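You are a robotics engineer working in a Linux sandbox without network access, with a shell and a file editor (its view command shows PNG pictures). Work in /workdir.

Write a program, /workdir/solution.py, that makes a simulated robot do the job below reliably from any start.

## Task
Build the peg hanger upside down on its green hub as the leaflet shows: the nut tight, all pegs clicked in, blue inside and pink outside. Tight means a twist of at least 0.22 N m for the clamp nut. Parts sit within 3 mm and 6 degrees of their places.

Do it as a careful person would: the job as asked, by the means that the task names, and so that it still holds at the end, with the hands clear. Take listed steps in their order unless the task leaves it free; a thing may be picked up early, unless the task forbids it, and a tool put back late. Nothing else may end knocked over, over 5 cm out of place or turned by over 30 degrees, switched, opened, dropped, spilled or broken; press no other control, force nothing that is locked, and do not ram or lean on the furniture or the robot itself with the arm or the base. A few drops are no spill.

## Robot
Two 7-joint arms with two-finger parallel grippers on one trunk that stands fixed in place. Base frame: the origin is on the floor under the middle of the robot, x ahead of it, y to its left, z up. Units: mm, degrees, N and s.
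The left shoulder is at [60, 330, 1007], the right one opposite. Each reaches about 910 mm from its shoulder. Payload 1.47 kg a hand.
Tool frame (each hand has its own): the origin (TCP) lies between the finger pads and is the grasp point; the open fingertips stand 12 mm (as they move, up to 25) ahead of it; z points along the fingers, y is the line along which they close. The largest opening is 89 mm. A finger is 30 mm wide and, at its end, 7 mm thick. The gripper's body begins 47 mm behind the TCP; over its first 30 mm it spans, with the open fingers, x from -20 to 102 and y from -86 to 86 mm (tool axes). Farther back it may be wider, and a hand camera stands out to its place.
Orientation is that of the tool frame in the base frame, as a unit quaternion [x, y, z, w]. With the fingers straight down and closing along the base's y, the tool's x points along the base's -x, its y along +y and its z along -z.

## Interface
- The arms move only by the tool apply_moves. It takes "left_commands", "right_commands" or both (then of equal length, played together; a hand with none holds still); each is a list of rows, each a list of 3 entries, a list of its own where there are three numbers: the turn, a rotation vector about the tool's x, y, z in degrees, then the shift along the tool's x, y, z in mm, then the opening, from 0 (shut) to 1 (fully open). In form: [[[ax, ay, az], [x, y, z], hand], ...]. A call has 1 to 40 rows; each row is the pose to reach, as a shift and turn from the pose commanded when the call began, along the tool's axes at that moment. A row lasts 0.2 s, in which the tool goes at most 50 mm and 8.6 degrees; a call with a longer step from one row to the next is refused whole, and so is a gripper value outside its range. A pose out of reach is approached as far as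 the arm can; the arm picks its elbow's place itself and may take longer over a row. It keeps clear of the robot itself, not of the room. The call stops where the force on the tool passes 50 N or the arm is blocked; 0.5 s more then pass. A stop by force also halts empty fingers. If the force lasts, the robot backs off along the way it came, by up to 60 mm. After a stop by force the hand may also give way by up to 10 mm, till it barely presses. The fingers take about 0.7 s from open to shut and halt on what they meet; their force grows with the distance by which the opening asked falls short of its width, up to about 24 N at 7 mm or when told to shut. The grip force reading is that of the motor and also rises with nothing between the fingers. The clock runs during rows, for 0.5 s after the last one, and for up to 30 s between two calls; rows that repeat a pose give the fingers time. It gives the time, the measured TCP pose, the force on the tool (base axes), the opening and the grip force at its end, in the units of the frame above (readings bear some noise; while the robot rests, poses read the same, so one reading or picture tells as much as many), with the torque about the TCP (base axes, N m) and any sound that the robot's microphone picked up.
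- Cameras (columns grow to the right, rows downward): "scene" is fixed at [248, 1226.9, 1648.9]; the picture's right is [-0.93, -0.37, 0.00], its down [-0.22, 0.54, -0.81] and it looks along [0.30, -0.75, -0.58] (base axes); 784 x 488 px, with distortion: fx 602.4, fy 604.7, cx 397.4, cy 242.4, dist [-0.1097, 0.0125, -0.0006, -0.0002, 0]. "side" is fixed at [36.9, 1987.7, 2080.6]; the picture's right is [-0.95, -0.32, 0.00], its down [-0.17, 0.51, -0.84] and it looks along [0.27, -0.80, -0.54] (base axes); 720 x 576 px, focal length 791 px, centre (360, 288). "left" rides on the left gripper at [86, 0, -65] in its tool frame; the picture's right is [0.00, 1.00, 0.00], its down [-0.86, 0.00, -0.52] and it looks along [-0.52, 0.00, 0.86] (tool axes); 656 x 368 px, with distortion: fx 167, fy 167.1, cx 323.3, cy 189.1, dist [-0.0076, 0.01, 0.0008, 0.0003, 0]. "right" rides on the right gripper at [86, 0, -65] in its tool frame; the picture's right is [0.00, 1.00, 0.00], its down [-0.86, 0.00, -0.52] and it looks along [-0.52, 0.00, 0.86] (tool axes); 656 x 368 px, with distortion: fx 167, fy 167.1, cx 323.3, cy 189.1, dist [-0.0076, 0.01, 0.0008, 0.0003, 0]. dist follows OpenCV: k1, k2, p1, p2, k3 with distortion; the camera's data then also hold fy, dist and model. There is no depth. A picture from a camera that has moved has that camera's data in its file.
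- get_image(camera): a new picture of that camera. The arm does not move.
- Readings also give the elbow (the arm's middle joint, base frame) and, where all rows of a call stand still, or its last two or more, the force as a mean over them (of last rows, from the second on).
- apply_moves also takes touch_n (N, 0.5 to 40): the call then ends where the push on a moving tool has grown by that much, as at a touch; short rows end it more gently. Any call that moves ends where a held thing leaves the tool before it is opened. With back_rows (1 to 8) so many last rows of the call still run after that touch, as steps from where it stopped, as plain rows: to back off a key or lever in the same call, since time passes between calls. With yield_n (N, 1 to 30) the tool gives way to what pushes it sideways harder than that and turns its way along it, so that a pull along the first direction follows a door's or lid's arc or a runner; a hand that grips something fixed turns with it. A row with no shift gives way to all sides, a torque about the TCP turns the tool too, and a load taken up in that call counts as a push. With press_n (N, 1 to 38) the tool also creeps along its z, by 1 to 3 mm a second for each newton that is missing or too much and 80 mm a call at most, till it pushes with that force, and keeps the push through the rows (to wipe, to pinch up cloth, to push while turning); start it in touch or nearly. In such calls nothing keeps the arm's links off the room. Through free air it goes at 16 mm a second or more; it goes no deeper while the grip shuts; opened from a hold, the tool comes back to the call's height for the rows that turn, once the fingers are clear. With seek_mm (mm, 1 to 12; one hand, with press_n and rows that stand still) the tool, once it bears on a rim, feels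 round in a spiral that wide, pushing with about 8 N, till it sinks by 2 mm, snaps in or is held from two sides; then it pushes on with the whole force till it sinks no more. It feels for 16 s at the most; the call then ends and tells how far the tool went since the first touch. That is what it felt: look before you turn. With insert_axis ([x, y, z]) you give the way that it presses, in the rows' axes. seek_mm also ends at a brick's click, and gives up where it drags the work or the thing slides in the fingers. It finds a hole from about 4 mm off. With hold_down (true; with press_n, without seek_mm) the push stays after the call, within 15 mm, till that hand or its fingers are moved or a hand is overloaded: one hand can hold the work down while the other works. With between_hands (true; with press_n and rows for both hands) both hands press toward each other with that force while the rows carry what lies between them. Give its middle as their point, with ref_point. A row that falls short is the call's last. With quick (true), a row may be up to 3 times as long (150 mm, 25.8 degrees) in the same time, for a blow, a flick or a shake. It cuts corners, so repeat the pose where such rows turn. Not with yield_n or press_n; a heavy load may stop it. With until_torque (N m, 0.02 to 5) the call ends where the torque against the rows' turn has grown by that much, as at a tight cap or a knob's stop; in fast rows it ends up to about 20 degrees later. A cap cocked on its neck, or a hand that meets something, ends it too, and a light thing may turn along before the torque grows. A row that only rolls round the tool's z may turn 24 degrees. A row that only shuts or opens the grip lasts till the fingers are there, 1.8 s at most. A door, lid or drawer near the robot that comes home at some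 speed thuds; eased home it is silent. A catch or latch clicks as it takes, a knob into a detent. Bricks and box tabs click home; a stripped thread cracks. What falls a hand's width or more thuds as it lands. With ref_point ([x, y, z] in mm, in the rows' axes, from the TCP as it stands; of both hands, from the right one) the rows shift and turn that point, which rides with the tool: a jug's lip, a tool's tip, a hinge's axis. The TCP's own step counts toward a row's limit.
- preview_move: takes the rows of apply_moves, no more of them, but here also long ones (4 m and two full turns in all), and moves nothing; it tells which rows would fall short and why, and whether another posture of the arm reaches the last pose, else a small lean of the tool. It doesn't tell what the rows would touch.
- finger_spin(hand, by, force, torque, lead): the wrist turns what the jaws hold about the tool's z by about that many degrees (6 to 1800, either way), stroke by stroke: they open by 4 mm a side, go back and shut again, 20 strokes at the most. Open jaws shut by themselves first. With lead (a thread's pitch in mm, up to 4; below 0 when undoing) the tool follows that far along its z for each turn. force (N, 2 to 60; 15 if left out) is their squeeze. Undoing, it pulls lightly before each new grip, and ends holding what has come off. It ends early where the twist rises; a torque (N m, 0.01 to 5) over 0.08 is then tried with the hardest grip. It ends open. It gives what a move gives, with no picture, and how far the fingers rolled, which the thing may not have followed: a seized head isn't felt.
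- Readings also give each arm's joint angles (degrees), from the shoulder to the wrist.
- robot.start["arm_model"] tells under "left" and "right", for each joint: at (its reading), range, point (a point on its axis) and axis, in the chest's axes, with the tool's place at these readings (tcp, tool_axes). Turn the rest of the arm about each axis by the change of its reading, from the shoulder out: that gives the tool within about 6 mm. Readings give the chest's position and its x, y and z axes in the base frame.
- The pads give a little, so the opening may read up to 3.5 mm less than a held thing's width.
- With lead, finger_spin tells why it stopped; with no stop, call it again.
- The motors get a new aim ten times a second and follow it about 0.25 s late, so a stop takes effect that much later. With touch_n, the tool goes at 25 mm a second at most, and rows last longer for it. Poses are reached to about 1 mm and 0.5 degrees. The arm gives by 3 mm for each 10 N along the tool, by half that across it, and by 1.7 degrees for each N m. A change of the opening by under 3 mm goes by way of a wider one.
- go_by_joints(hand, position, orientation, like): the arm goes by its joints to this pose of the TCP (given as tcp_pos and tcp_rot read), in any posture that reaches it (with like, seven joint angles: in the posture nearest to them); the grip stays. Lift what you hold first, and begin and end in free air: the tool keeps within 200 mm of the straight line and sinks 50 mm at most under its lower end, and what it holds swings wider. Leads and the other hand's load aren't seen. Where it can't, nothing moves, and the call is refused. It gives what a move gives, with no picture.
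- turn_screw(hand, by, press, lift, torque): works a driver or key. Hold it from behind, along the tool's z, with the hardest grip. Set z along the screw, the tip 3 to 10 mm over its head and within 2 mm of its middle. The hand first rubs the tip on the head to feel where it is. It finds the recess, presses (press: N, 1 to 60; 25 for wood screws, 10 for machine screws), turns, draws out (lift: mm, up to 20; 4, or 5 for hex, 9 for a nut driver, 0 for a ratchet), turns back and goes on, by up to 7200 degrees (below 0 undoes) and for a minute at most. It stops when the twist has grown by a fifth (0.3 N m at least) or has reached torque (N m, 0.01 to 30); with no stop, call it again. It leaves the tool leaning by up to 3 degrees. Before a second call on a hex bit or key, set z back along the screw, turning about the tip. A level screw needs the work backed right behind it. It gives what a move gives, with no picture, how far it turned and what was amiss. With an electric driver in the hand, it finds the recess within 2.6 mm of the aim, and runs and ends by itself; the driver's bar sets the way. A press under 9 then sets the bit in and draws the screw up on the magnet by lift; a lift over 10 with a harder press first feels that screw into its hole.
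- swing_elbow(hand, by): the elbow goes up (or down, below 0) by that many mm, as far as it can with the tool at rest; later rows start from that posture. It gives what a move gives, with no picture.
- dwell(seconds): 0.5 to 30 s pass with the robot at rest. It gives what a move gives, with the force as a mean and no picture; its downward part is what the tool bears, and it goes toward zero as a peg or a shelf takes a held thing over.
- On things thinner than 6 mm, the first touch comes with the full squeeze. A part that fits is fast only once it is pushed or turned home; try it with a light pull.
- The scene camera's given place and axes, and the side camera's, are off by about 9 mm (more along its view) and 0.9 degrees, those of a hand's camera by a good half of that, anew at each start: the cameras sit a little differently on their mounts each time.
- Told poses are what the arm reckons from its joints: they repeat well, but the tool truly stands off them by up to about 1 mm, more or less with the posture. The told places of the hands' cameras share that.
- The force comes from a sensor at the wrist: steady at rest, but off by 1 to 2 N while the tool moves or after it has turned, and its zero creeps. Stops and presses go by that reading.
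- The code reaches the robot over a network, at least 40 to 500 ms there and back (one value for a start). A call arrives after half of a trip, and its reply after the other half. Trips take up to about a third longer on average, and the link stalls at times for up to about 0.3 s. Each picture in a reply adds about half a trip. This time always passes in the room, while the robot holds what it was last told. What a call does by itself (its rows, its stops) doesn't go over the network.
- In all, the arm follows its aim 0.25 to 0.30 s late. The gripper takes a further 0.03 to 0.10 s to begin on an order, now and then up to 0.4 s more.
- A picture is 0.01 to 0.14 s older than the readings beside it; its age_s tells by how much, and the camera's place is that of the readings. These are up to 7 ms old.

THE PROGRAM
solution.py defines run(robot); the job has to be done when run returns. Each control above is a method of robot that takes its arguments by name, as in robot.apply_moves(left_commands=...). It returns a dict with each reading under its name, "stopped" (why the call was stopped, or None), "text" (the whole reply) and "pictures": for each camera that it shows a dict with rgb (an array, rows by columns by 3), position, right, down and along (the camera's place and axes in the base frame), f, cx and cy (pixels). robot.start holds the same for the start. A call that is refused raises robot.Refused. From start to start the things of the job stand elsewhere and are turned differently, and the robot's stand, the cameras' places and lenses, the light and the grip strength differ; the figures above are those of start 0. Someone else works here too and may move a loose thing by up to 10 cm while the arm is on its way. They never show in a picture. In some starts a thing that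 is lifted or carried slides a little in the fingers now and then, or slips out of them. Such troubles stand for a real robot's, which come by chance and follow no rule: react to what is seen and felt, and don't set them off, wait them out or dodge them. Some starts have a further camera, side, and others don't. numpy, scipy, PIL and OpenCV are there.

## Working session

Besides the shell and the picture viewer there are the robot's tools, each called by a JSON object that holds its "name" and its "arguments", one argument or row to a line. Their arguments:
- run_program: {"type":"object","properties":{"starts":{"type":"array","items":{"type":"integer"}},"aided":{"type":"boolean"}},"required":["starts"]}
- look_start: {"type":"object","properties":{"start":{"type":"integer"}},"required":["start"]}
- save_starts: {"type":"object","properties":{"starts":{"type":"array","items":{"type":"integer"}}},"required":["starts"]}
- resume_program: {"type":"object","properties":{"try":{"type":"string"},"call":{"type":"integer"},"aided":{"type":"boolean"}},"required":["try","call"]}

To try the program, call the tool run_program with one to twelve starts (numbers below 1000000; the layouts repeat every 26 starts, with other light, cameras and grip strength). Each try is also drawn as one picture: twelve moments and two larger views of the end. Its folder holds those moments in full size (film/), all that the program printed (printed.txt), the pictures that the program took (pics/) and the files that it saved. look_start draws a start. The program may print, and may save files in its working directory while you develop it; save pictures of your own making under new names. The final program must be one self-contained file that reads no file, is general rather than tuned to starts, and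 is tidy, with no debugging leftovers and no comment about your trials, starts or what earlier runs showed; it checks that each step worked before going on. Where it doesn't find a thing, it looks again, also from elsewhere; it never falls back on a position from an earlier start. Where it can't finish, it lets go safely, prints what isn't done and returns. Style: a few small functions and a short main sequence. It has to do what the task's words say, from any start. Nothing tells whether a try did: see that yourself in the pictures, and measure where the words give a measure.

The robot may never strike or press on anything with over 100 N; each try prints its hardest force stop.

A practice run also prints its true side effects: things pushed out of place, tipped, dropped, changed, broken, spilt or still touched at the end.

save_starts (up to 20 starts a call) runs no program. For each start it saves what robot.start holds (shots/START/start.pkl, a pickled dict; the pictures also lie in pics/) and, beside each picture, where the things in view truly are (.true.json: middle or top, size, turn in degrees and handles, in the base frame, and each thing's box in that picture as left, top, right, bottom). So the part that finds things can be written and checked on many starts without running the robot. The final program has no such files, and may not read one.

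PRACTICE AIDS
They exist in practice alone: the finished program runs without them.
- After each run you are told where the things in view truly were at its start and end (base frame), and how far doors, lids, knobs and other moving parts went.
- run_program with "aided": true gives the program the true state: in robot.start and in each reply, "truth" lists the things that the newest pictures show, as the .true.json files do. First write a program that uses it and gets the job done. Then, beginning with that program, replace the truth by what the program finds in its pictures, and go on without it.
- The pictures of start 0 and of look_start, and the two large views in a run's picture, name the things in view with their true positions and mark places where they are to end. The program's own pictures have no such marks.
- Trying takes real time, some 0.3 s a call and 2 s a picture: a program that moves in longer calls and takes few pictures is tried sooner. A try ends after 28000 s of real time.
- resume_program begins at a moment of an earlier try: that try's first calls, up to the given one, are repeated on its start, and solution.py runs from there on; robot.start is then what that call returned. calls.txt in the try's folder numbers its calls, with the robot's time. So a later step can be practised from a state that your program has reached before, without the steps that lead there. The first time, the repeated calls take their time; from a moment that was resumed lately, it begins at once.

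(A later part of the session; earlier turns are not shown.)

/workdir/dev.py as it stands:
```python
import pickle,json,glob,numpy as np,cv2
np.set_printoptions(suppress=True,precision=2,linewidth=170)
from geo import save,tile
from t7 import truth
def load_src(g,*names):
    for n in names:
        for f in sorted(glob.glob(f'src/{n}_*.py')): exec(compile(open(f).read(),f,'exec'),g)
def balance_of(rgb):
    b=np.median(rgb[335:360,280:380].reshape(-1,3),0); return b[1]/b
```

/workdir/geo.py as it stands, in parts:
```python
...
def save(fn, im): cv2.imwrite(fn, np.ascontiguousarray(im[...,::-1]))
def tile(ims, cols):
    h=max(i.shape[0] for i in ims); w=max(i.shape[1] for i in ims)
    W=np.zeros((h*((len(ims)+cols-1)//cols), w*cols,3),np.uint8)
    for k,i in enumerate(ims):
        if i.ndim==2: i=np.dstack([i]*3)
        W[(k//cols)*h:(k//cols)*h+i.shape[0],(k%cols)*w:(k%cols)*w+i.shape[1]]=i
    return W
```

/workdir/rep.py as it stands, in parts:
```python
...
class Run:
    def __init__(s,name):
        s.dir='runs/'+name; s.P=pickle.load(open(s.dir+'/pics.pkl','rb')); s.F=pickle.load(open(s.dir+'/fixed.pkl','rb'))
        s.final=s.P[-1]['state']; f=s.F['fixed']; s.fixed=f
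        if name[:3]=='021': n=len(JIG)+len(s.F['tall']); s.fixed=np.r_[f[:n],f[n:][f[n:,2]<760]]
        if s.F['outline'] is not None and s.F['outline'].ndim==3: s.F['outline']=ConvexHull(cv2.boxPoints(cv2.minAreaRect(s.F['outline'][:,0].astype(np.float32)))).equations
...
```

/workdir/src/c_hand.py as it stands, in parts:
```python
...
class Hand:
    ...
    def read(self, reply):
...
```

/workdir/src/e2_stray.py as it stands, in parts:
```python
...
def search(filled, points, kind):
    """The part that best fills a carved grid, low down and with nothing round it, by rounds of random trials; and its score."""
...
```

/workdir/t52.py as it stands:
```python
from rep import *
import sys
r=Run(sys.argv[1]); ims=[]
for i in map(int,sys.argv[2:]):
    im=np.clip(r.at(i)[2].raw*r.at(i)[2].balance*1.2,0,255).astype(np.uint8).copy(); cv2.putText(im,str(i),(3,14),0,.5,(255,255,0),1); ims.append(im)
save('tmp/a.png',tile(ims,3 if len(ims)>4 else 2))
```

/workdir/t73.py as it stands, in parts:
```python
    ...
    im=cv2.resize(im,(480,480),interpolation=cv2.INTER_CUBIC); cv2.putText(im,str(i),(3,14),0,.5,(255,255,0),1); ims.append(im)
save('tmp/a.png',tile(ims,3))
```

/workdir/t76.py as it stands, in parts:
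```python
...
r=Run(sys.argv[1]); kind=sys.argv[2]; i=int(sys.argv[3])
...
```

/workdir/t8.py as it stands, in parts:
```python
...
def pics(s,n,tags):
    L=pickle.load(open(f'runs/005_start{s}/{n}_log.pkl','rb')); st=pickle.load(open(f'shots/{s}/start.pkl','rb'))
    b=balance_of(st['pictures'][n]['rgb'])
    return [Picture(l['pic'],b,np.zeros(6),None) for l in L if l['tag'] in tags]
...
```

View /workdir/runs/035_start109/film.png

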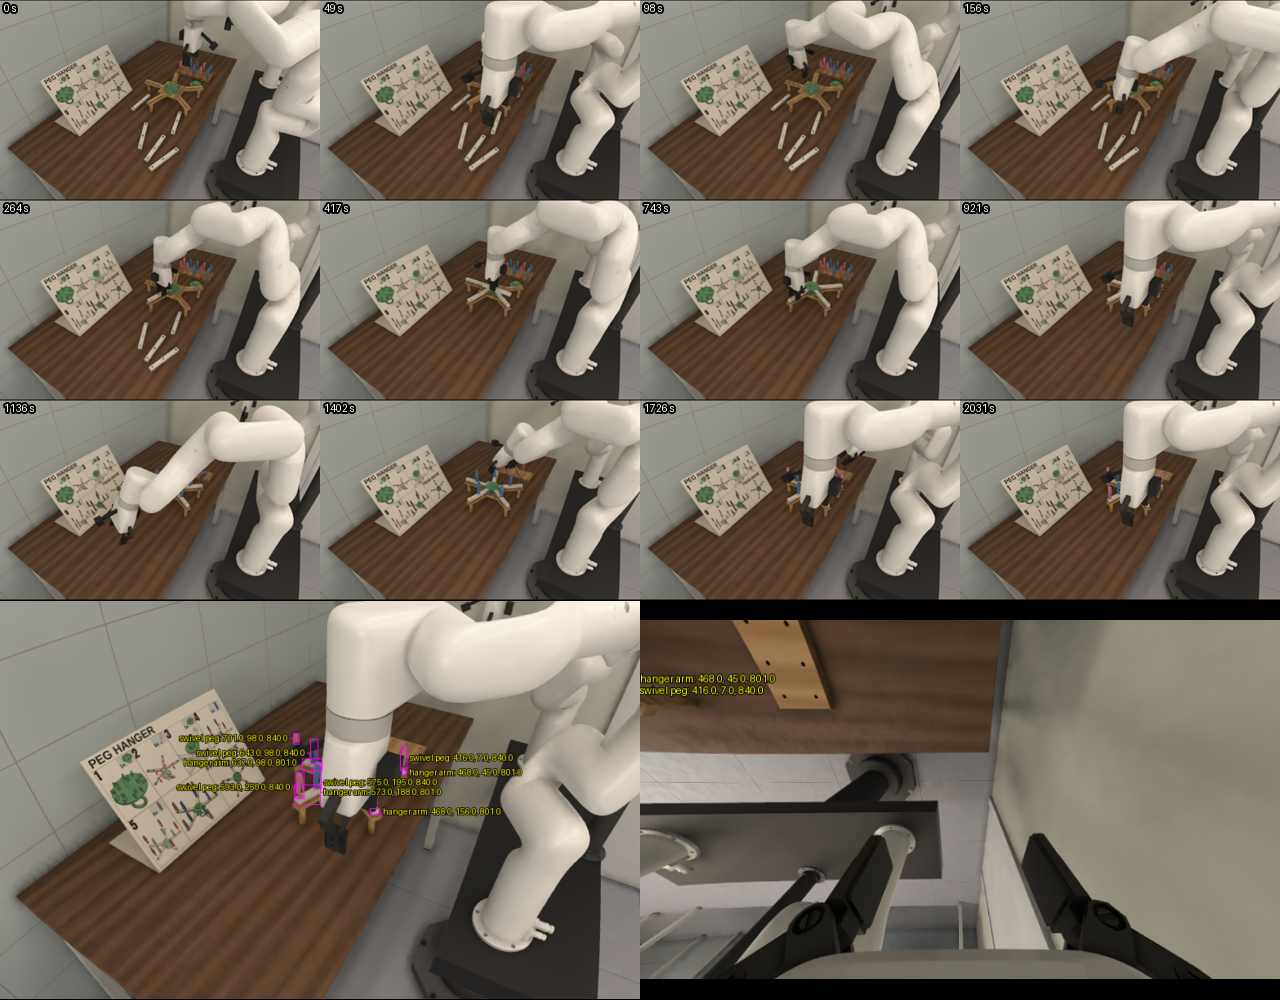

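```bash
cd /workdir; export OMP_NUM_THREADS=1; cat > t81.py <<'E'
from rep import *
import sys,glob
ims=[]
for d in sorted(glob.glob(f'runs/{sys.argv[1]}_*')):
    P=pickle.load(open(d+'/pics.pkl','rb')); im=np.asarray(P[-2]['pic']['rgb'],np.uint8)[20:300,170:490].copy(); cv2.putText(im,d.split('_')[1],(3,14),0,.5,(255,255,0),1); ims.append(im)
save('tmp/a.png',tile(ims,4))
E
python t81.py 035; sed -n 104,121p runs/035_start116/trace.txt | cut -c1-300;  sed -n 160,240p runs/035_start116/trace.txt | grep -v go_by | cut -c1-300; echo; sed -n 208,227p runs/035_start118/trace.txt | cut -c1-300
```

```text
104 142.3 go_by r   [579.2, -343.1, 900.1] F [-3.0, 3.5, -3.8] w 88.8 ['JOINTS [7.0, 0.0, -7.0, -0.0, 1.0, 0.0, -1.0]'] 
105 144.1 go_by r   [583.3, -362.5, 864.2] F [-4.0, 3.7, -2.8] w 88.8  
106 145.7 go_by r   [605.2, -374.3, 866.7] F [-4.9, 2.9, -1.7] w 88.8  
107 pic right 25 
   # survey 241 MB [642.93, 51.16, 793.95, 0.0, 0.0, 0.09] [array([1.2, 1.9, 3. , 0. , 0.3, 0.4]), array([ 1.3, -3.9,  2. ,  0.2, -0.4, -0. ])] 
     arm [477, 254]; arm [680, 349]; arm [609, 192]; arm [471, 489]; arm [736, 121]; nut [614, -119]; blue [675, -294]; blue [628, -294]; blue [627, -234]; blue [532, -295]; blue [531, -235]; pink [724, -294]; pink [723, -234]; pink [675, -234]; pink [579, -294]; pink [579, -234]
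   # PLAN arm rest 0 cost 22 left at [719.7  56.6 720.4] grip [134.4   0.   11.3] tilt -36 side 180 slant [-1.  -3.9  2.9] exit [ 0. 40.  0.] goal [ 620.7   35.   793.9 -143.9]
108 167.7 go_by r   [481.9, -455.7, 982.5] F [-4.2, 3.8, -3.5] w 88.8  cpu 20.1
109 169.4 go_by r   [329.5, -520.2, 1057.1] F [-2.4, 3.6, -4.2] w 88.8  
110 171.3 go_by l   [605.5, 429.5, 1021.5] F [0.5, -0.1, -1.9] w 88.8  
111 173.0 go_by l   [753.3, 201.1, 848.1] F [0.9, 0.1, -1.2] w 88.8  
112 174.4 apply l 4r  [754.4, 201.1, 780.6] F [0.4, -0.4, -0.3] w 27.6  
113 pic left 26 
   # last look arm [-0.17, 0.61, 0.0, 0.0, 0.0, -0.12] [0.8, 0.0, 0.31, 0.25] 0 
114 176.6 apply l 7r {'touch_n': 5} [753.5, 201.6, 751.9] F [0.5, 0.3, 0.0] w 27.6  
115 177.6 apply l 1r  [753.7, 201.6, 752.1] F [0.6, 0.5, 0.0] w 0.0  
116 178.6 apply l 1r  [753.7, 201.6, 752.0] F [0.5, 0.4, 0.2] w 28.0  
   # TROUBLE the fingers didn't get hold of the hanger arm
156 252.3 apply l 4r  [757.5, 176.5, 774.5] F [-0.1, 1.0, -0.1] w 64.0  
157 pic left 35 
   # last look arm [-2.08, 0.46, 0.0, 0.0, 0.0, -0.62] [0.31, 0.25, 0.0, 0.0] 0 
158 254.9 apply l 2r  [757.9, 176.4, 820.0] F [0.0, 0.8, -0.8] w 64.0  
163 262.2 apply l 1r  [687.7, 96.1, 859.5] F [-0.7, 0.5, 0.7] w 88.8  
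164 pic left 36 
167 pic left 37 
169 pic left 38 
171 pic left 39 
174 pic left 40 
   # fits [(3.6, 0), (3.4, 0), (2.9, 3), (2.9, 3), (1.5, 0), (1.5, 0)] [0.26, 0.64, 0.8, 0.46, 0.74]
   # fine 0.71 True rest 0 
   # PLAN arm rest 0 cost 25 left at [713.9  50.  720.4] grip [132.    0.    2.5] tilt 0 side 0 slant [ -0.  -0. -45.] exit [ 0. 80.  0.] goal [ 620.7   35.   793.9 -143.9]
177 302.2 apply l 4r  [753.9, 175.6, 776.0] F [0.5, 0.5, 0.1] w 64.0  
178 pic left 41 
   # last look arm [0.01, -1.9, 0.0, 0.0, 0.0, -0.09] [0.37, 0.0, 0.0, 1.0] -0.3 
179 304.8 apply l 8r {'touch_n': 5} [754.6, 175.6, 745.8] F [0.0, 0.1, -0.1] w 64.0  
180 306.2 apply l 1r  [755.2, 175.6, 746.6] F [0.0, -0.1, 1.9] w 18.0  
181 310.4 apply l 18r  [754.9, 255.5, 826.3] F [0.0, -0.5, -0.5] w 18.0  
182 311.6 apply l 2r  [754.8, 255.0, 871.1] F [-0.4, -0.3, 0.0] w 18.0  
187 320.0 apply l 3r  [514.0, -42.4, 839.8] F [-0.7, 0.2, 0.8] w 18.0  
188 pic left 42 
   # in hand [-4.16, -0.37, -0.04, -0.02, -5.6, -0.17] [0.02, 0.0, 1.0, 0.25] 
   # host [1.38, 0.59, -0.0, 0.0, 0.0, -0.0] [[0.0, 0.0, 0.0, 0.1, 0.15, 0.19]]
189 322.6 apply l 11r {'touch_n': 3} [514.9, -42.0, 830.9] F [-0.6, -1.3, -0.4] w 18.0 ['stopped in row 7 (left hand): TOUCH'] 
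190 325.9 apply l 3r {'press_n': 3, 'seek_mm': 3} [514.8, -42.8, 820.7] F [-0.8, -0.7, 1.0] w 18.0 ['the left tool went since the first touch: [-0.5, -0.1, -8.3]', 'stopped in row 3 (left hand): it sank and bears again, or is held from two sides'] 
191 327.1 apply l 2r {'touch_n': 8} [515.7, -43.2, 821.3] F [-0.8, -0.5, 2.6] w 18.0  
192 328.1 apply l 1r  [515.1, -42.6, 819.4] F [0.5, 0.0, 0.5] w 28.4  
193 329.1 apply l 2r  [515.4, -41.9, 844.6] F [-0.1, 0.2, -0.3] w 28.4  
194 pic left 43 
   # sits arm 1 [-0.13, 1.59, 5.01, 0.0, 0.0, -0.07] [0.73, 0.0, 0.0, 0.5] -0.9 
195 330.5 apply l 1r  [516.1, -42.4, 860.4] F [0.7, -0.3, -0.3] w 28.4  
197 333.4 apply l 1r  [659.2, 108.9, 895.8] F [0.8, -0.3, -0.7] w 88.8  
198 pic left 44 
202 pic left 45 
206 pic left 46 
   # sits arm 3 [-2.31, 1.26, 3.36, 0.0, 0.0, 0.09] [0.83, 0.12, 0.19, 0.25] 0.2 
208 pic left 47 
211 pic left 48 
212 350.2 apply l 2r  [540.7, 25.4, 939.3] F [0.7, -0.3, -1.1] w 88.8  
218 360.3 apply l 3r  [599.6, 146.7, 894.3] F [1.3, -0.3, -0.8] w 88.8  
219 pic left 49 
222 pic left 50 
   # sits arm 4 [0.87, 2.67, -3.52, 0.0, 0.0, -1.96] [0.34, 0.19, 0.12, 0.31] -0.9 

189 pic left 38 
190 309.5 go_by l   [634.5, 315.3, 814.0] F [0.0, 0.2, -0.3] w 88.9  
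191 pic left 39 
192 311.6 go_by l   [623.1, 313.8, 813.0] F [-0.1, 0.0, 0.3] w 88.9  
193 313.4 go_by l   [605.0, 315.1, 813.5] F [0.1, -0.2, 0.4] w 88.9  
194 pic left 40 
   # fits [(1.8, 3), (1.7, 0), (1.2, 0), (1.2, 0), (1.1, 2), (1.1, 1)] [0.72, 0.12, 0.16, 0.17, 0.68]
   # fine 0.67 True rest 3 
   # PLAN arm rest 3 cost 0 left at [545.2 286.5 731.9] grip [111.5  -0.   11.5] tilt 0 side 180 slant [ 0.  0. -0.] exit [0. 0. 0.] goal [ 620.7  -65.1  793.7 -144.1]
195 325.7 go_by l   [591.4, 336.4, 818.8] F [-0.2, 0.2, -0.4] w 88.9  cpu 10.2
196 327.7 go_by l   [578.0, 357.5, 824.3] F [0.7, 0.2, -0.5] w 88.9  
197 329.7 go_by l   [563.8, 376.5, 829.4] F [0.5, 0.0, -0.8] w 88.9  
198 331.7 go_by l   [549.3, 393.8, 833.5] F [-0.2, 0.3, -0.5] w 88.9  
199 333.2 apply l 4r  [549.5, 394.3, 781.7] F [-0.2, 0.2, 0.0] w 27.7  
200 pic left 41 
   # last look arm [0.0, -0.13, 0.0, 0.0, 0.0, -0.02] [0.63, 0.05, 0.12] 0 
201 335.6 apply l 7r {'touch_n': 5} [552.4, 395.8, 753.7] F [-0.4, 0.1, -0.1] w 27.7  
202 336.9 apply l 1r  [552.6, 395.8, 756.8] F [-0.4, 0.0, 3.8] w 0.0  
203 338.1 apply l 1r  [552.7, 395.8, 755.7] F [-0.8, -0.3, 3.1] w 28.1  
   # TROUBLE the fingers didn't get hold of the hanger arm
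```

View /workdir/tmp/a.png

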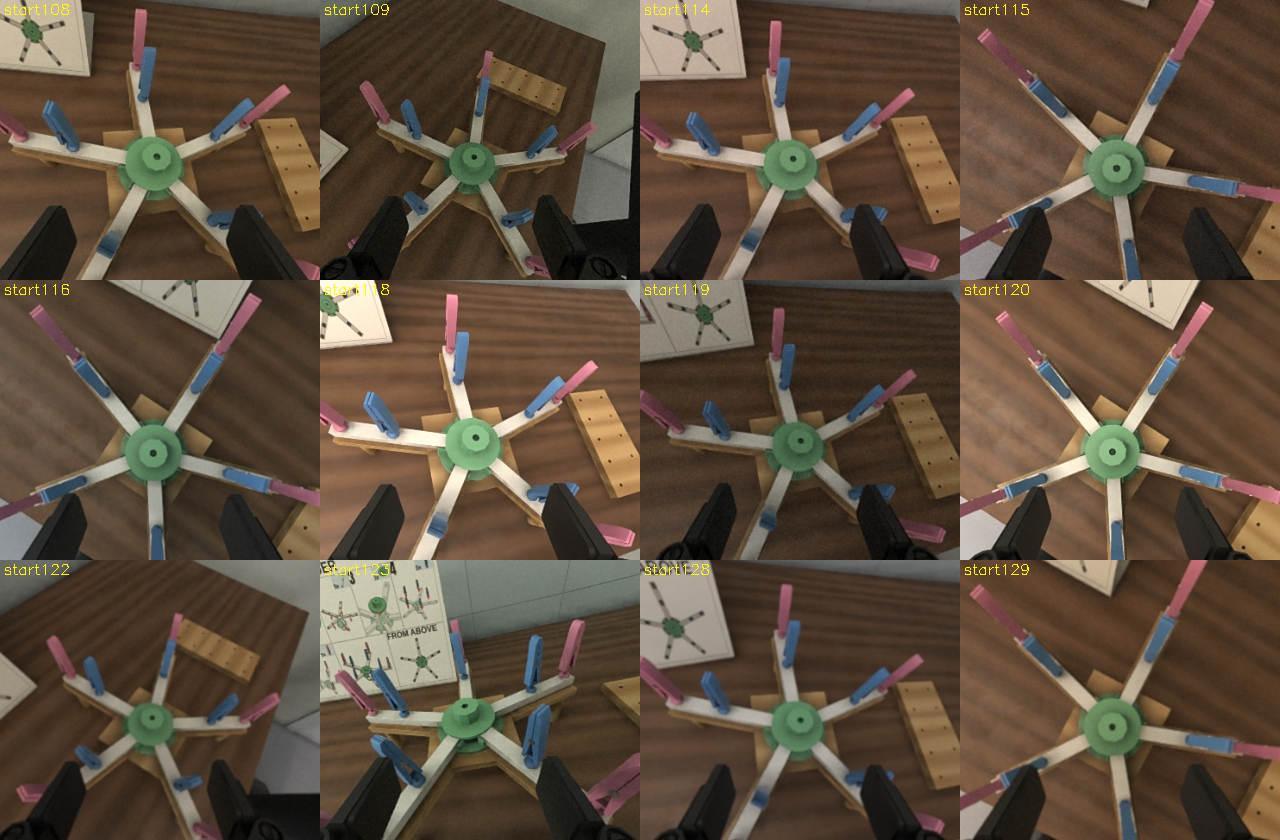

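```bash
cd /workdir; export OMP_NUM_THREADS=1; sed -n 240,345p runs/035_start116/trace.txt | grep -v go_by | cut -c1-260; echo; sed -n 185,208p runs/035_start118/trace.txt | grep -v go_by| cut -c1-260;  sed -n 228,290p runs/035_start118/trace.txt | grep "#\|arm" | cut -c1-260
```

```text
   # sits arm 4 [0.87, 2.67, -3.52, 0.0, 0.0, -1.96] [0.34, 0.19, 0.12, 0.31] -0.9 
   # TROUBLE a hanger arm isn't in its place
226 pic left 51 
230 pic left 52 
234 pic left 53 
238 pic left 54 
243 pic right 55 
247 400.2 apply r 2r  [588.3, -186.5, 867.6] F [0.1, 1.7, -3.1] w 88.8  
248 pic right 56 
252 pic right 57 
256 pic right 58 
257 418.3 apply r 2r  [605.5, -374.3, 926.2] F [-3.7, 2.7, -2.6] w 88.8  cpu 6.6
261 424.5 apply r 3r  [708.2, -119.2, 870.9] F [-2.9, 3.0, -3.4] w 88.8  
262 pic right 59 
264 pic right 60 
268 pic right 61 
275 pic right 62 
277 pic right 63 
278 446.0 apply r 4r  [620.4, -118.6, 945.6] F [-4.9, 2.7, -2.7] w 88.8  
282 452.5 apply r 5r  [532.1, -86.4, 856.5] F [-3.4, 2.8, -2.6] w 88.8  
283 pic right 64 
284 453.9 apply r 2r  [531.7, -86.6, 911.5] F [-3.1, 2.5, -2.8] w 88.8  
288 460.1 apply r 3r  [654.0, -10.4, 853.9] F [-0.7, 2.3, -2.4] w 88.8  
289 pic right 65 
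292 pic right 66 
297 pic left 67 
299 pic left 68 
300 474.6 apply l 1r  [651.0, 477.7, 890.8] F [1.0, -0.3, -0.8] w 88.8  
304 pic left 69 
311 pic left 70 
313 pic left 71 
314 494.1 apply l 4r  [576.0, 234.7, 917.8] F [1.4, -0.3, -0.8] w 88.8  
318 500.5 apply l 4r  [514.4, 175.9, 844.5] F [1.0, -0.2, -0.6] w 88.8  
319 pic left 72 
320 502.4 apply l 4r  [514.4, 175.1, 934.2] F [1.2, -0.6, -0.4] w 88.8  
324 509.3 apply l 5r  [655.9, 108.0, 854.3] F [0.6, 0.2, 0.5] w 88.8  
325 pic left 73 

171 283.0 apply l 2r  [666.9, 26.7, 839.5] F [-0.2, 0.0, 0.0] w 18.0  
172 pic left 33 
   # in hand [-0.76, -0.51, -1.04, 0.01, -0.16, 0.2] [0.31, 1.0, 0.94, 1.0] 
   # host [0.84, -0.17, -0.0, 0.0, 0.0, -0.0] [[0.6, 0.04, 0.0, 0.09, 0.0, 0.0]]
173 287.5 apply l 12r {'touch_n': 3} [667.9, 25.5, 820.2] F [0.1, 0.0, 0.4] w 18.0 ['stopped in row 12 (left hand): TOUCH'] 
174 288.6 apply l 2r {'touch_n': 8} [668.0, 25.6, 820.3] F [0.1, -1.1, 2.9] w 18.0  
175 289.8 apply l 1r  [667.9, 25.8, 818.2] F [-0.4, 0.3, 0.0] w 28.1  
176 290.9 apply l 2r  [667.6, 26.1, 844.0] F [0.1, 0.1, 0.0] w 28.1  
177 pic left 34 
   # sits arm 1 [0.42, -0.34, 1.2, 0.0, 0.0, -0.3] [0.94, 0.81, 1.0, 1.0] 1 
   # PLAN arm rest 0 cost 0 left at [616.2 234.  720.2] grip [52.   0.   2.5] tilt 0 side 180 slant [ 0. -0.  0.] exit [0. 0. 0.] goal [620.7 -32.7 793.7 143.9]
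178 293.2 apply l 1r  [667.9, 26.5, 856.1] F [0.0, -0.1, -0.1] w 28.1  cpu 1.2
180 298.3 apply l 5r  [618.1, 286.3, 775.4] F [0.2, 0.3, -0.2] w 28.1  
181 pic left 35 
   # last look arm [0.0, 0.0, 0.0, 0.0, 0.0, 0.0] [0.0, 0.0, 0.0, 0.0] -0.7 
183 301.8 apply l 1r  [604.0, 287.0, 812.6] F [-0.2, 0.0, 0.8] w 88.9  
184 pic left 36 
187 pic left 37 
189 pic left 38 
   # survey 254 MB 
     arm [504, 349]; arm [573, 351]; nut [525, -48]; blue [676, -394]; blue [532, -394]; blue [628, -394]; blue [628, -334]; blue [531, -334]; pink [724, -394]; pink [724, -334]; pink [676, -333]; pink [580, -394]; pink [580, -334]
   # PLAN arm rest 0 cost 0 left at [559.5 285.4 720.2] grip [52.   0.   2.5] tilt 0 side 180 slant [ 0.  0. -0.] exit [0. 0. 0.] goal [ 620.7  -65.1  793.7 -144.1]
   # last look arm [-0.57, 0.13, 0.0, 0.0, 0.0, 0.14] [0.97, 0.81, 1.0, 1.0] 1 
   # in hand [1.95, -0.17, -0.57, 0.0, -0.07, 0.21] [0.33, 1.0, 0.88, 1.0] 
   # host [1.65, 0.19, -0.0, 0.0, 0.0, -0.0] [[0.5, 0.0, 0.0, 0.08, 0.0, 0.02]]
```

```bash
cd /workdir; export OMP_NUM_THREADS=1; sed -n 345,440p runs/035_start116/trace.txt | grep  "#\|arm\|apply" | cut -c1-260 | head -60; python t52.py 035_start118 35 36 37 38 40 41; cp tmp/a.png tmp/b.png; python t52.py 035_start116 26 35 42 43 44 50
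```

```text
   # coarse arm 0.78 
329 530.0 apply l 1r  [666.4, 121.3, 860.7] F [1.3, 0.5, -1.3] w 88.8  cpu 16.1
   # fits [(4.4, 0), (2.5, 3), (1.6, 0), (1.5, 3), (1.4, 3), (1.2, 3)] [0.78, 0.78, 0.68, 0.77, 0.77]
   # fine 0.76 True rest 0 
   # survey 352 MB 
     arm [477, 254]; arm [610, 192]; arm [471, 490]; arm [680, 349]; nut [614, -120]; blue [532, -295]; blue [628, -294]; blue [627, -234]; blue [675, -295]; blue [531, -235]; pink [724, -294]; pink [675, -234]; pink [723, -234]; pink [579, -295]; pink [579, -
   # PLAN arm rest 0 cost 18 left at [633.9  42.8 806.8] grip [136.7   0.    8.6] tilt -24 side 180 slant [ 0. -0. -0.] exit [0. 0. 0.] goal [ 620.7   35.   793.9 -143.9]
345 564.9 apply l 4r  [512.0, -46.8, 853.1] F [0.4, 0.2, -1.1] w 27.6  
   # last look arm [-0.16, 0.25, 0.0, -0.0, -0.0, -0.02] [0.9, 0.25, 1.0, 1.0] 0 
347 567.5 apply l 9r {'touch_n': 5} [514.6, -44.5, 825.2] F [0.0, -0.1, 0.0] w 27.6  
348 568.6 apply l 1r  [514.7, -44.7, 825.5] F [-0.2, 0.1, -0.1] w 18.0  
349 571.2 apply l 10r  [512.8, -45.2, 905.5] F [0.1, 0.3, -0.4] w 18.0  
351 573.2 apply l 2r  [502.1, -50.4, 845.1] F [0.4, -0.2, -0.1] w 18.0  
   # in hand [-0.05, 0.09, 0.37, 0.01, -0.01, -0.15] [0.71, 0.59, 0.88, 0.44] 
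   # host [1.19, 0.13, -0.0, 0.0, 0.0, -0.0] [[0.3, 0.0, 0.0, 0.33, 0.0, 0.76]]
353 577.1 apply l 12r {'touch_n': 3} [504.8, -50.8, 825.7] F [0.0, 0.2, 0.5] w 18.0 ['stopped in row 12 (left hand): TOUCH'] 
354 578.1 apply l 2r {'touch_n': 8} [503.3, -51.1, 825.7] F [0.3, 0.5, 2.1] w 18.0  
355 579.1 apply l 1r  [503.6, -51.1, 824.5] F [0.2, -0.2, 0.1] w 28.4  
356 580.1 apply l 2r  [503.6, -52.0, 850.0] F [-0.1, -0.1, -0.9] w 28.4  
   # sits arm 1 [-0.83, -0.1, 0.59, 0.0, 0.0, 0.13] [0.99, 1.0, 1.0, 1.0] 0 
   # PLAN arm rest 0 cost 2 left at [547.8 216.4 720.4] grip [54.7 -0.   5.6] tilt 12 side 180 slant [ 0.  0. -0.] exit [-20.   34.6   0. ] goal [670.4  51.2 793.9   0.1]
358 586.8 apply l 1r  [503.5, -51.4, 859.3] F [0.1, -0.1, 0.2] w 28.4  cpu 5.8
361 591.9 apply l 7r  [594.3, 197.3, 776.8] F [-0.2, -0.3, 1.4] w 28.4  
   # last look arm [-0.05, -0.06, 0.0, 0.0, 0.0, -0.14] [1.0, 1.0, 1.0, 1.0] 1 
363 594.1 apply l 7r {'touch_n': 5} [593.4, 197.9, 749.9] F [0.2, 0.0, -0.1] w 28.4  
364 595.1 apply l 1r  [593.4, 197.9, 750.1] F [0.1, 0.0, 0.3] w 18.0  
365 598.5 apply l 14r  [574.5, 233.6, 829.1] F [-0.3, 0.0, -0.4] w 18.0  
366 599.6 apply l 2r  [574.4, 233.6, 858.8] F [-0.3, -0.1, -0.3] w 18.0  
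373 611.6 apply l 2r  [719.5, 52.1, 843.4] F [-1.1, 0.1, 0.4] w 18.0  
   # in hand [-0.13, 0.58, -0.41, -0.0, -0.02, 0.08] [0.31, 1.0, 0.81, 0.0] 
   # host [1.0, 0.59, -0.0, 0.0, 0.0, -0.0] [[0.41, 0.0, 0.39, 0.0, 0.0, 0.71]]
375 615.6 apply l 12r {'touch_n': 3} [720.7, 50.4, 824.2] F [0.1, 0.4, 0.5] w 18.0 ['stopped in row 12 (left hand): TOUCH'] 
376 616.6 apply l 2r {'touch_n': 8} [719.9, 51.6, 824.3] F [0.7, 0.0, 1.1] w 18.0  
377 617.7 apply l 1r  [719.9, 51.9, 823.0] F [-0.1, -0.2, 0.0] w 28.0  
378 618.7 apply l 2r  [720.3, 51.5, 848.5] F [-0.3, -0.9, -0.8] w 28.0  
   # sits arm 1 [0.35, 0.93, 1.22, 0.0, 0.0, 0.14] [0.96, 1.0, 1.0, 0.88] 1 
   # PLAN arm rest 0 cost 0 left at [485.3 188.3 720.4] grip [52.   0.   2.5] tilt 0 side 180 slant [0. 0. 0.] exit [0. 0. 0.] goal [651.4  77.3 793.9  72.1]
380 621.1 apply l 1r  [719.8, 51.8, 856.7] F [-0.1, -0.8, -0.4] w 28.0  cpu 1.5
383 625.9 apply l 5r  [478.8, 239.1, 774.9] F [0.6, 0.1, -1.1] w 28.0  
   # last look arm [-0.17, 0.04, 0.0, 0.0, 0.0, -0.13] [1.0, 0.94, 1.0, 1.0] 1 
385 628.3 apply l 8r {'touch_n': 5} [478.8, 239.9, 746.5] F [-0.2, -0.2, -0.6] w 28.0  
386 629.3 apply l 1r  [478.7, 240.0, 746.5] F [-0.2, -0.5, -0.1] w 18.0  
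387 631.9 apply l 10r  [477.7, 239.6, 826.8] F [0.1, 0.0, -0.3] w 18.0  
388 632.8 apply l 1r  [477.3, 239.6, 856.9] F [-0.2, 0.5, -0.4] w 18.0  
391 637.4 apply l 2r  [667.9, 127.7, 840.6] F [0.3, -0.2, 0.1] w 18.0  
   # in hand [-0.31, -0.04, -0.25, 0.0, -0.08, -0.04] [0.34, 0.67, 0.94, 1.0] 
   # host [0.89, 0.38, -0.0, 0.0, 0.0, -0.0] [[0.41, 0.1, 0.0, 0.47, 0.0, 0.0]]
393 641.7 apply l 12r {'touch_n': 3} [667.8, 126.9, 820.7] F [0.1, -0.1, 0.8] w 18.0 ['stopped in row 12 (left hand): TOUCH'] 
394 642.7 apply l 2r {'touch_n': 8} [668.2, 127.7, 820.7] F [-0.5, -0.1, 2.1] w 18.0  
395 643.7 apply l 1r  [668.6, 127.6, 819.6] F [-0.1, 0.1, -0.1] w 28.0  
396 645.5 apply l 2r  [668.5, 126.4, 844.5] F [-0.4, 0.1, -0.4] w 28.0  
   # sits arm 1 [0.92, -0.46, 0.88, 0.0, 0.0, -0.2] [0.97, 0.88, 1.0, 1.0] 1 
   # PLAN arm rest 0 cost 0 left at [631.9 395.1 720.4] grip [52.   0.   2.5] tilt 0 side 180 slant [ 0.  0. -0.] exit [0. 0. 0.] goal [651.5  25.  793.9 -71.9]
398 647.9 apply l 1r  [667.8, 126.6, 856.0] F [-0.5, 0.2, 0.1] w 28.0  cpu 1.3
```

View /workdir/tmp/b.png

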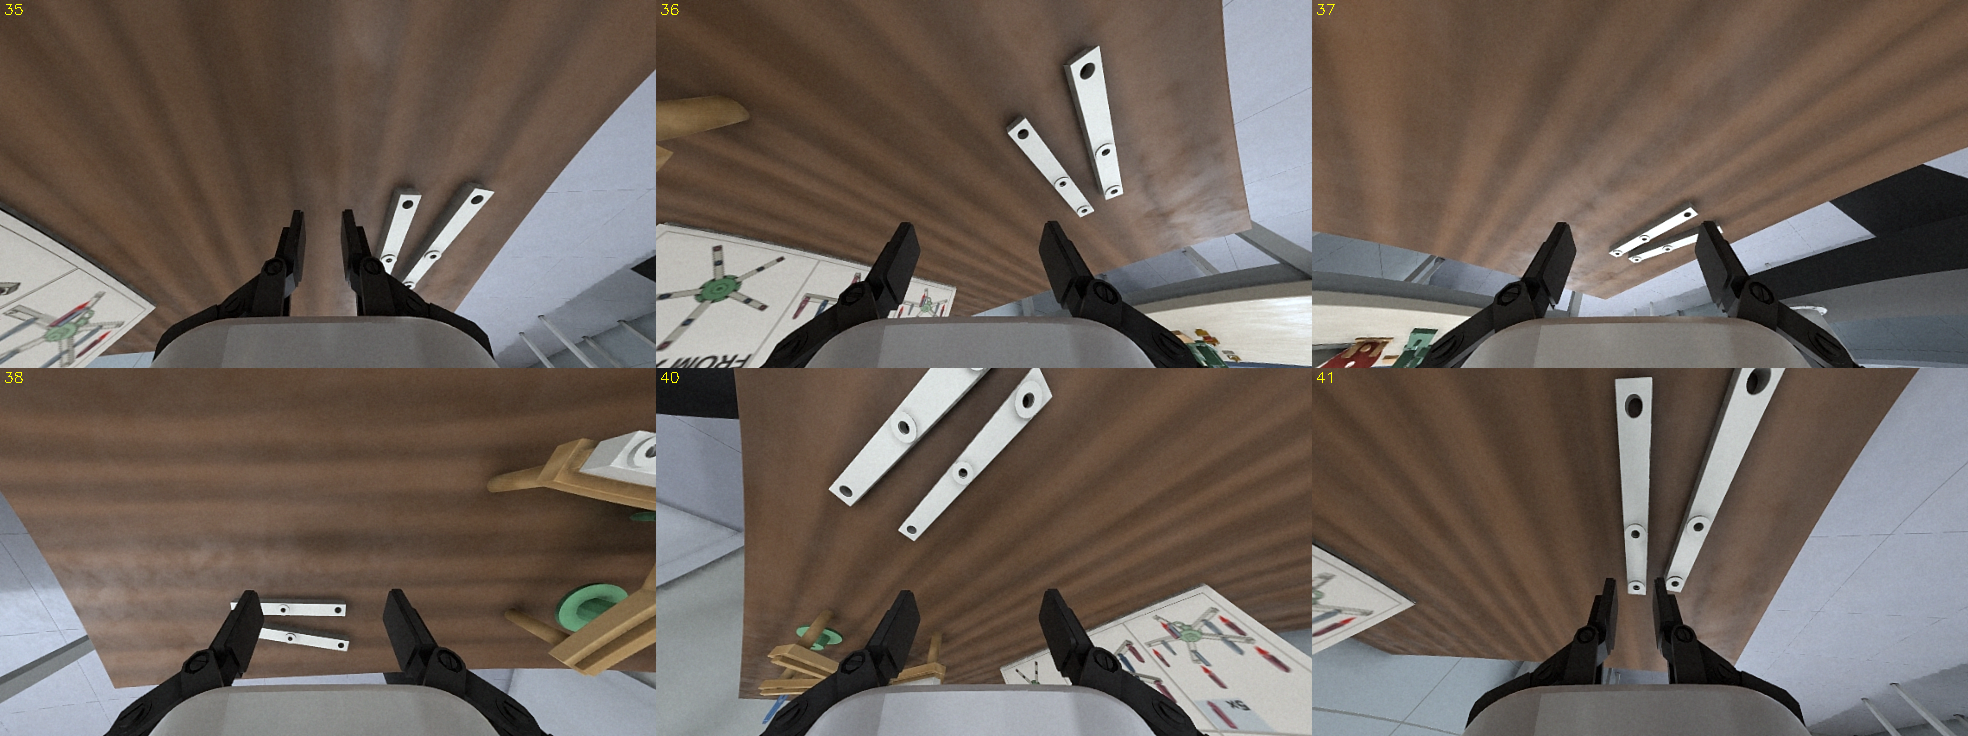

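View /workdir/tmp/a.png

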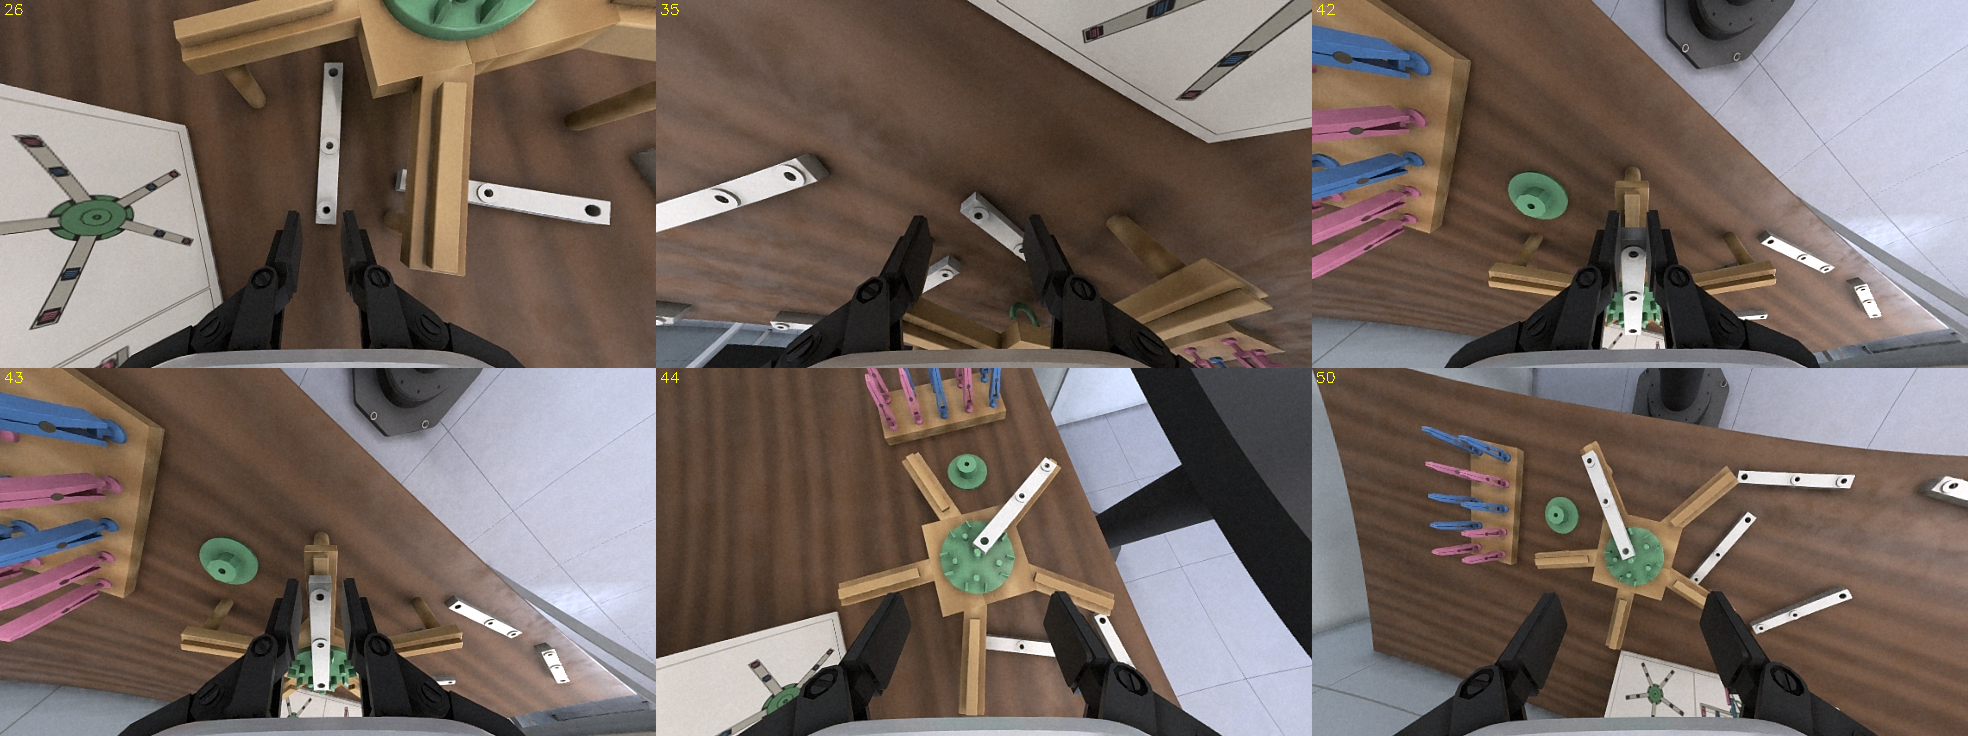

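```bash
cd /workdir; export OMP_NUM_THREADS=1; cat t76.py; python - <<'E'
import re,glob,numpy as np
R=[]
for f in sorted(glob.glob('runs/03[2-5]*/trace.txt')):
    for l in open(f):
        m=re.search(r'# in hand \[(.*?)\] \[(.*?)\]',l)
        if m: R.append((f.split('/')[1],eval(m[1]),eval(m[2]),l.split(']',2)[2].strip()))
bad=[r for r in R if sorted(r[2][1:])[-2]<=0.6]; print(len(R),len(bad)); [print(b) for b in bad]
for kind in ('blue|pink','arm','nut'):
  M=[]
  for f in sorted(glob.glob('runs/03[2-5]*/trace.txt')):
    L=open(f).read().split('\n')
    for i,l in enumerate(L):
        m=re.search(r'# last look (%s) \[(.*?)\] \[(.*?)\]'%kind,l)
        if m:
            plan=[x for x in L[max(i-14,0):i] if 'PLAN' in x]
            if plan and 'rest 0' in plan[-1]: M.append((f.split('/')[1],eval('['+m[3]+']'),any('TROUBLE' in x for x in L[i:i+6])))
  key=(lambda m:sorted(m[1][1:])[-2]) if kind=='arm' else (lambda m:m[1][0])
  print(kind,len(M),sorted(M,key=key)[:26])
E
```

```text
# replay look_closer: t76.py RUN kind first_close_pic n_survey_pics
from rep import *
import rep,sys
def note(*a,part=None,kind=None):
    print(*a, '' if part is None else (Part(kind,part).middle().round(1), (part@MIDDLES[kind])[:3,0].round(2)))
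rep.note=note
r=Run(sys.argv[1]); kind=sys.argv[2]; i=int(sys.argv[3])
b,h,p,t=r.at(i); guess=b.parts.pop(); close=[r.at(k)[2] for k in range(i,i+5)]; it=iter(close)
b.view=lambda *a: next(it); h.shoulder=np.zeros(3); b.hands=[h]
print('truth',[(x['centre'],x['tilt']) for x in t if np.linalg.norm(x['centre']-guess.middle())<30]); print('guess',guess.kind,guess.middle(),(guess.pose@MIDDLES[kind])[:3,0])
t0=time.time(); print(b.look_closer(guess,[]),time.time()-t0)
241 35
('032_start1', (-0.41, 0.27, -0.09, -0.01, 0.32, 0.29), (0.29, 1.0, 0.0, 0.0), 'ERR [-0.3  0.2  0.2] yaw -0.3 tilt 0')
('032_start11', (-0.2, 1.07, -1.37, 0.0, -0.81, -0.08), (0.39, 0.9, 0.0, 0.0), 'ERR [0.8 0.5 1.7] yaw -0.2 tilt 1')
('032_start11', (3.8, 1.38, -17.17, 0.01, -18.11, 0.15), (0.19, 0.24, 0.0, 0.0), 'ERR [-11.9   2.3  18.2] yaw 1.9 tilt 1')
('032_start12', (1.14, 0.25, -0.0, 0.0, 0.01, 0.24), (0.61, 0.0, 1.0, 0.06), 'ERR [0.9 0.3 0.4] yaw -0.4 tilt 0')
('032_start16', (-0.31, -0.08, 2.98, -0.01, -1.1, -0.17), (0.34, 1.0, 0.38, 0.0), 'ERR [ 0.2 -0.   0.4] yaw 0.1 tilt 5')
('032_start16', (-0.16, -0.66, 3.44, -0.0, 0.22, -0.9), (0.34, 1.0, 0.19, 0.38), 'ERR [0.9 0.6 0. ] yaw 0.1 tilt 3')
('032_start16', (-0.34, 2.49, -0.62, -0.04, 9.42, 0.5), (0.02, 0.19, 0.0, 0.06), 'ERR [-9.3  7.2  1.7] yaw -0.4 tilt 2')
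('032_start22', (0.21, -0.14, -2.22, -0.0, -1.25, -0.01), (0.3, 1.0, 0.0, 0.0), 'ERR [-1.7 -0.1  2.5] yaw -0.2 tilt 0')
('032_start7', (-1.11, 0.76, 0.12, 0.01, 2.42, -0.33), (0.31, 1.0, 0.0, 0.0), 'ERR [-0.1  0.6  1.2] yaw 0.2 tilt 3')
('032_start7', (-0.26, -0.13, 0.95, -0.14, -1.15, 3.24), (0.36, 1.0, 0.25, 0.0), 'ERR [0.1 1.  1.7] yaw -0.4 tilt 3')
('032_start7', (-4.91, -0.42, 4.24, -0.02, 5.26, 0.21), (0.3, 1.0, 0.06, 0.25), 'ERR [-0.   0.  -5.3] yaw -0.3 tilt 1')
('032_start7', (0.21, 0.7, -2.08, 0.0, -1.59, 0.48), (0.29, 0.89, 0.0, 0.0), 'ERR [0.9 0.5 2.6] yaw -0.3 tilt 0')
('033_start56', (-0.58, 0.63, -0.63, 0.0, -0.74, 0.12), (0.28, 1.0, 0.0, 0.0), 'ERR [-1.5 -1.4  1.1] yaw -1.0 tilt 0')
('033_start63', (-0.24, -0.28, 3.26, -0.0, -0.0, 0.1), (0.3, 0.44, 0.56, 0.88), 'ERR [ 0.3 -0.4  0.4] yaw 0.3 tilt 10')
('033_start63', (0.27, 0.48, -0.67, 0.0, -0.01, -0.06), (0.41, 0.8, 0.0, 0.0), 'ERR [-0.   0.1  1. ] yaw 0.1 tilt 0')
('033_start63', (0.27, 0.13, -0.22, 0.01, 0.16, -0.17), (0.33, 0.94, 0.0, 0.0), 'ERR [0.3 0.  0.6] yaw 0.2 tilt 0')
('033_start69', (0.75, -0.79, 0.85, 0.0, -0.01, 0.03), (0.42, 0.58, 0.0, 0.94), 'ERR [-0.6 -0.9 -0.2] yaw 0.2 tilt 0')
('033_start69', (0.34, 0.81, 0.05, 0.0, 0.62, 0.08), (0.3, 0.53, 0.44, 1.0), 'ERR [-1.1 -0.3  0. ] yaw -0.2 tilt 180')
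('033_start77', (0.19, 1.06, -0.68, -0.0, -0.01, 0.05), (0.32, 1.0, 0.0, 0.0), 'ERR [-0.8  1.5  0.7] yaw -0.1 tilt 0')
('034_start79', (0.4, 0.77, -0.74, -0.0, -0.01, 0.11), (0.28, 1.0, 0.0, 0.0), 'ERR [-2.   1.7  1.3] yaw 0.1 tilt 0')
('034_start85', (-0.01, 1.13, 2.5, -0.08, 0.66, 1.91), (0.27, 1.0, 0.56, 0.0), 'ERR [-0.9 -0.3  0. ] yaw -0.2 tilt 1')
('034_start85', (-0.07, -0.27, -1.2, -0.01, -0.01, 0.15), (0.33, 1.0, 0.0, 0.0), 'ERR [-2.   0.4  0.3] yaw -0.0 tilt 0')
('035_start108', (0.64, 0.79, -0.37, 0.0, -0.27, 0.04), (0.21, 0.88, 0.56, 0.0), '')
('035_start114', (-0.01, 0.19, -0.69, 0.0, -0.23, -0.11), (0.62, 0.52, 0.88, 0.44), '')
('035_start115', (0.6, 0.39, 1.3, -0.0, 0.36, -0.09), (0.32, 0.55, 0.0, 0.69), '')
('035_start115', (1.39, 0.96, -0.87, -0.0, -0.32, -0.03), (0.42, 0.56, 0.0, 0.0), '')
('035_start115', (2.24, 1.39, -4.92, 0.01, -6.33, 0.14), (0.09, 0.26, 0.0, 0.0), '')
('035_start116', (-4.16, -0.37, -0.04, -0.02, -5.6, -0.17), (0.02, 0.0, 1.0, 0.25), '')
('035_start116', (-0.05, 0.09, 0.37, 0.01, -0.01, -0.15), (0.71, 0.59, 0.88, 0.44), '')
('035_start118', (-1.11, 0.17, -0.46, -0.0, -0.2, 0.42), (0.32, 1.0, 0.0, 0.0), '')
('035_start119', (-0.0, -0.52, -0.5, 0.0, 0.12, -0.04), (0.34, 1.0, 0.0, 0.5), '')
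('035_start119', (0.95, 0.92, -1.21, 0.0, 0.05, 0.11), (0.31, 1.0, 0.56, 0.0), '')
('035_start120', (-2.48, 0.55, 2.28, 0.0, -0.44, -0.45), (0.34, 1.0, 0.38, 0.0), '')
('035_start129', (-3.02, -0.04, -0.05, -0.24, -14.89, -1.81), (0.09, 0.31, 0.31, 0.44), '')
('035_start129', (0.33, 0.25, -0.6, 0.0, -0.36, 0.4), (0.33, 1.0, 0.0, 0.0), '')
blue|pink 336 [('033_start77', [0.0], True), ('035_start109', [0.05], False), ('032_start0', [0.24], False), ('035_start114', [0.24], False), ('035_start115', [0.26], False), ('035_start119', [0.26], False), ('033_start68', [0.31], False), ('032_start16', [0.32], False), ('035_start109', [0.32], True), ('035_start109', [0.33], False), ('032_start1', [0.34], False), ('033_start56', [0.34], False), ('035_start118', [0.34], True), ('035_start128', [0.34], False), ('033_start55', [0.36], False), ('035_start128', [0.36], False), ('033_start65', [0.37], False), ('032_start11', [0.38], False), ('032_start16', [0.38], False), ('033_start56', [0.38], False), ('033_start60', [0.38], False), ('033_start68', [0.38], False), ('032_start16', [0.39], False), ('032_start1', [0.4], False), ('035_start118', [0.4], False), ('035_start119', [0.41], False)]
arm 301 [('032_start11', [0.0, 0.0, 0.0, 0.0], True), ('032_start11', [0.47, 1.0, 0.0, 0.0], False), ('032_start12', [0.27, 0.31, 0.0, 0.0], False), ('032_start2', [0.46, 0.0, 0.0, 0.0], True), ('032_start22', [0.0, 0.0, 0.0, 0.0], True), ('033_start60', [0.47, 0.0, 0.0, 0.0], True), ('033_start60', [0.47, 0.0, 0.06, 0.0], True), ('033_start63', [0.48, 1.0, 0.0, 0.0], False), ('033_start65', [0.01, 0.0, 0.0, 0.0], True), ('033_start73', [0.0, 0.0, 0.0, 0.0], True), ('033_start73', [0.38, 0.0, 0.0, 0.0], True), ('034_start58', [0.0, 0.0, 0.0, 0.0], False), ('034_start64', [0.0, 0.0, 0.0, 0.0], False), ('034_start69',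 [0.49, 0.12, 0.0, 0.0], False), ('034_start78', [0.5, 0.75, 0.0, 0.0], False), ('035_start114', [0.0, 0.0, 0.0, 0.0], False), ('035_start115', [0.41, 0.94, 0.0, 0.0], False), ('035_start116', [0.31, 0.25, 0.0, 0.0], False), ('035_start116', [0.37, 0.0, 0.0, 1.0], False), ('035_start118', [0.0, 0.0, 0.0, 0.0], False), ('035_start119', [0.45, 0.0, 1.0, 0.0], False), ('035_start129', [0.0, 0.0, 0.0, 0.0], False), ('033_start60', [0.47, 0.0, 0.06, 0.06], True), ('033_start55', [0.02, 0.0, 0.12, 0.19], True), ('035_start116', [0.8, 0.0, 0.31, 0.25], True), ('033_start68', [0.74, 1.0, 0.31, 0.12], False)]
nut 78 [('035_start123', [0.0, 0.0], False), ('033_start58', [0.03, 0.5], True), ('033_start58', [0.04, 0.5], True), ('033_start58', [0.05, 0.56], True), ('033_start58', [0.05, 0.5], True), ('035_start119', [0.3, 0.81], False), ('034_start58', [0.38, 0.5], False), ('034_start80', [0.41, 0.94], False), ('034_start60', [0.44, 0.56], False), ('032_start22', [0.51, 0.69], False), ('034_start85', [0.53, 0.75], False), ('032_start7', [0.54, 0.44], False), ('033_start64', [0.56, 0.88], False), ('033_start75', [0.56, 1.0], False), ('034_start75', [0.56, 0.94], False), ('032_start23', [0.57, 0.69], False), ('033_start58', [0.6, 0.62], False), ('034_start58', [0.61, 0.5], False), ('034_start75', [0.61, 0.88], False), ('034_start83', [0.61, 0.5], False), ('033_start69', [0.64, 0.62], False), ('035_start122', [0.66, 1.0], False), ('034_start80', [0.67, 0.75], False), ('035_start118', [0.67, 0.94], False), ('034_start69', [0.68, 0.69], False), ('032_start9', [0.69, 0.88], False)]
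```

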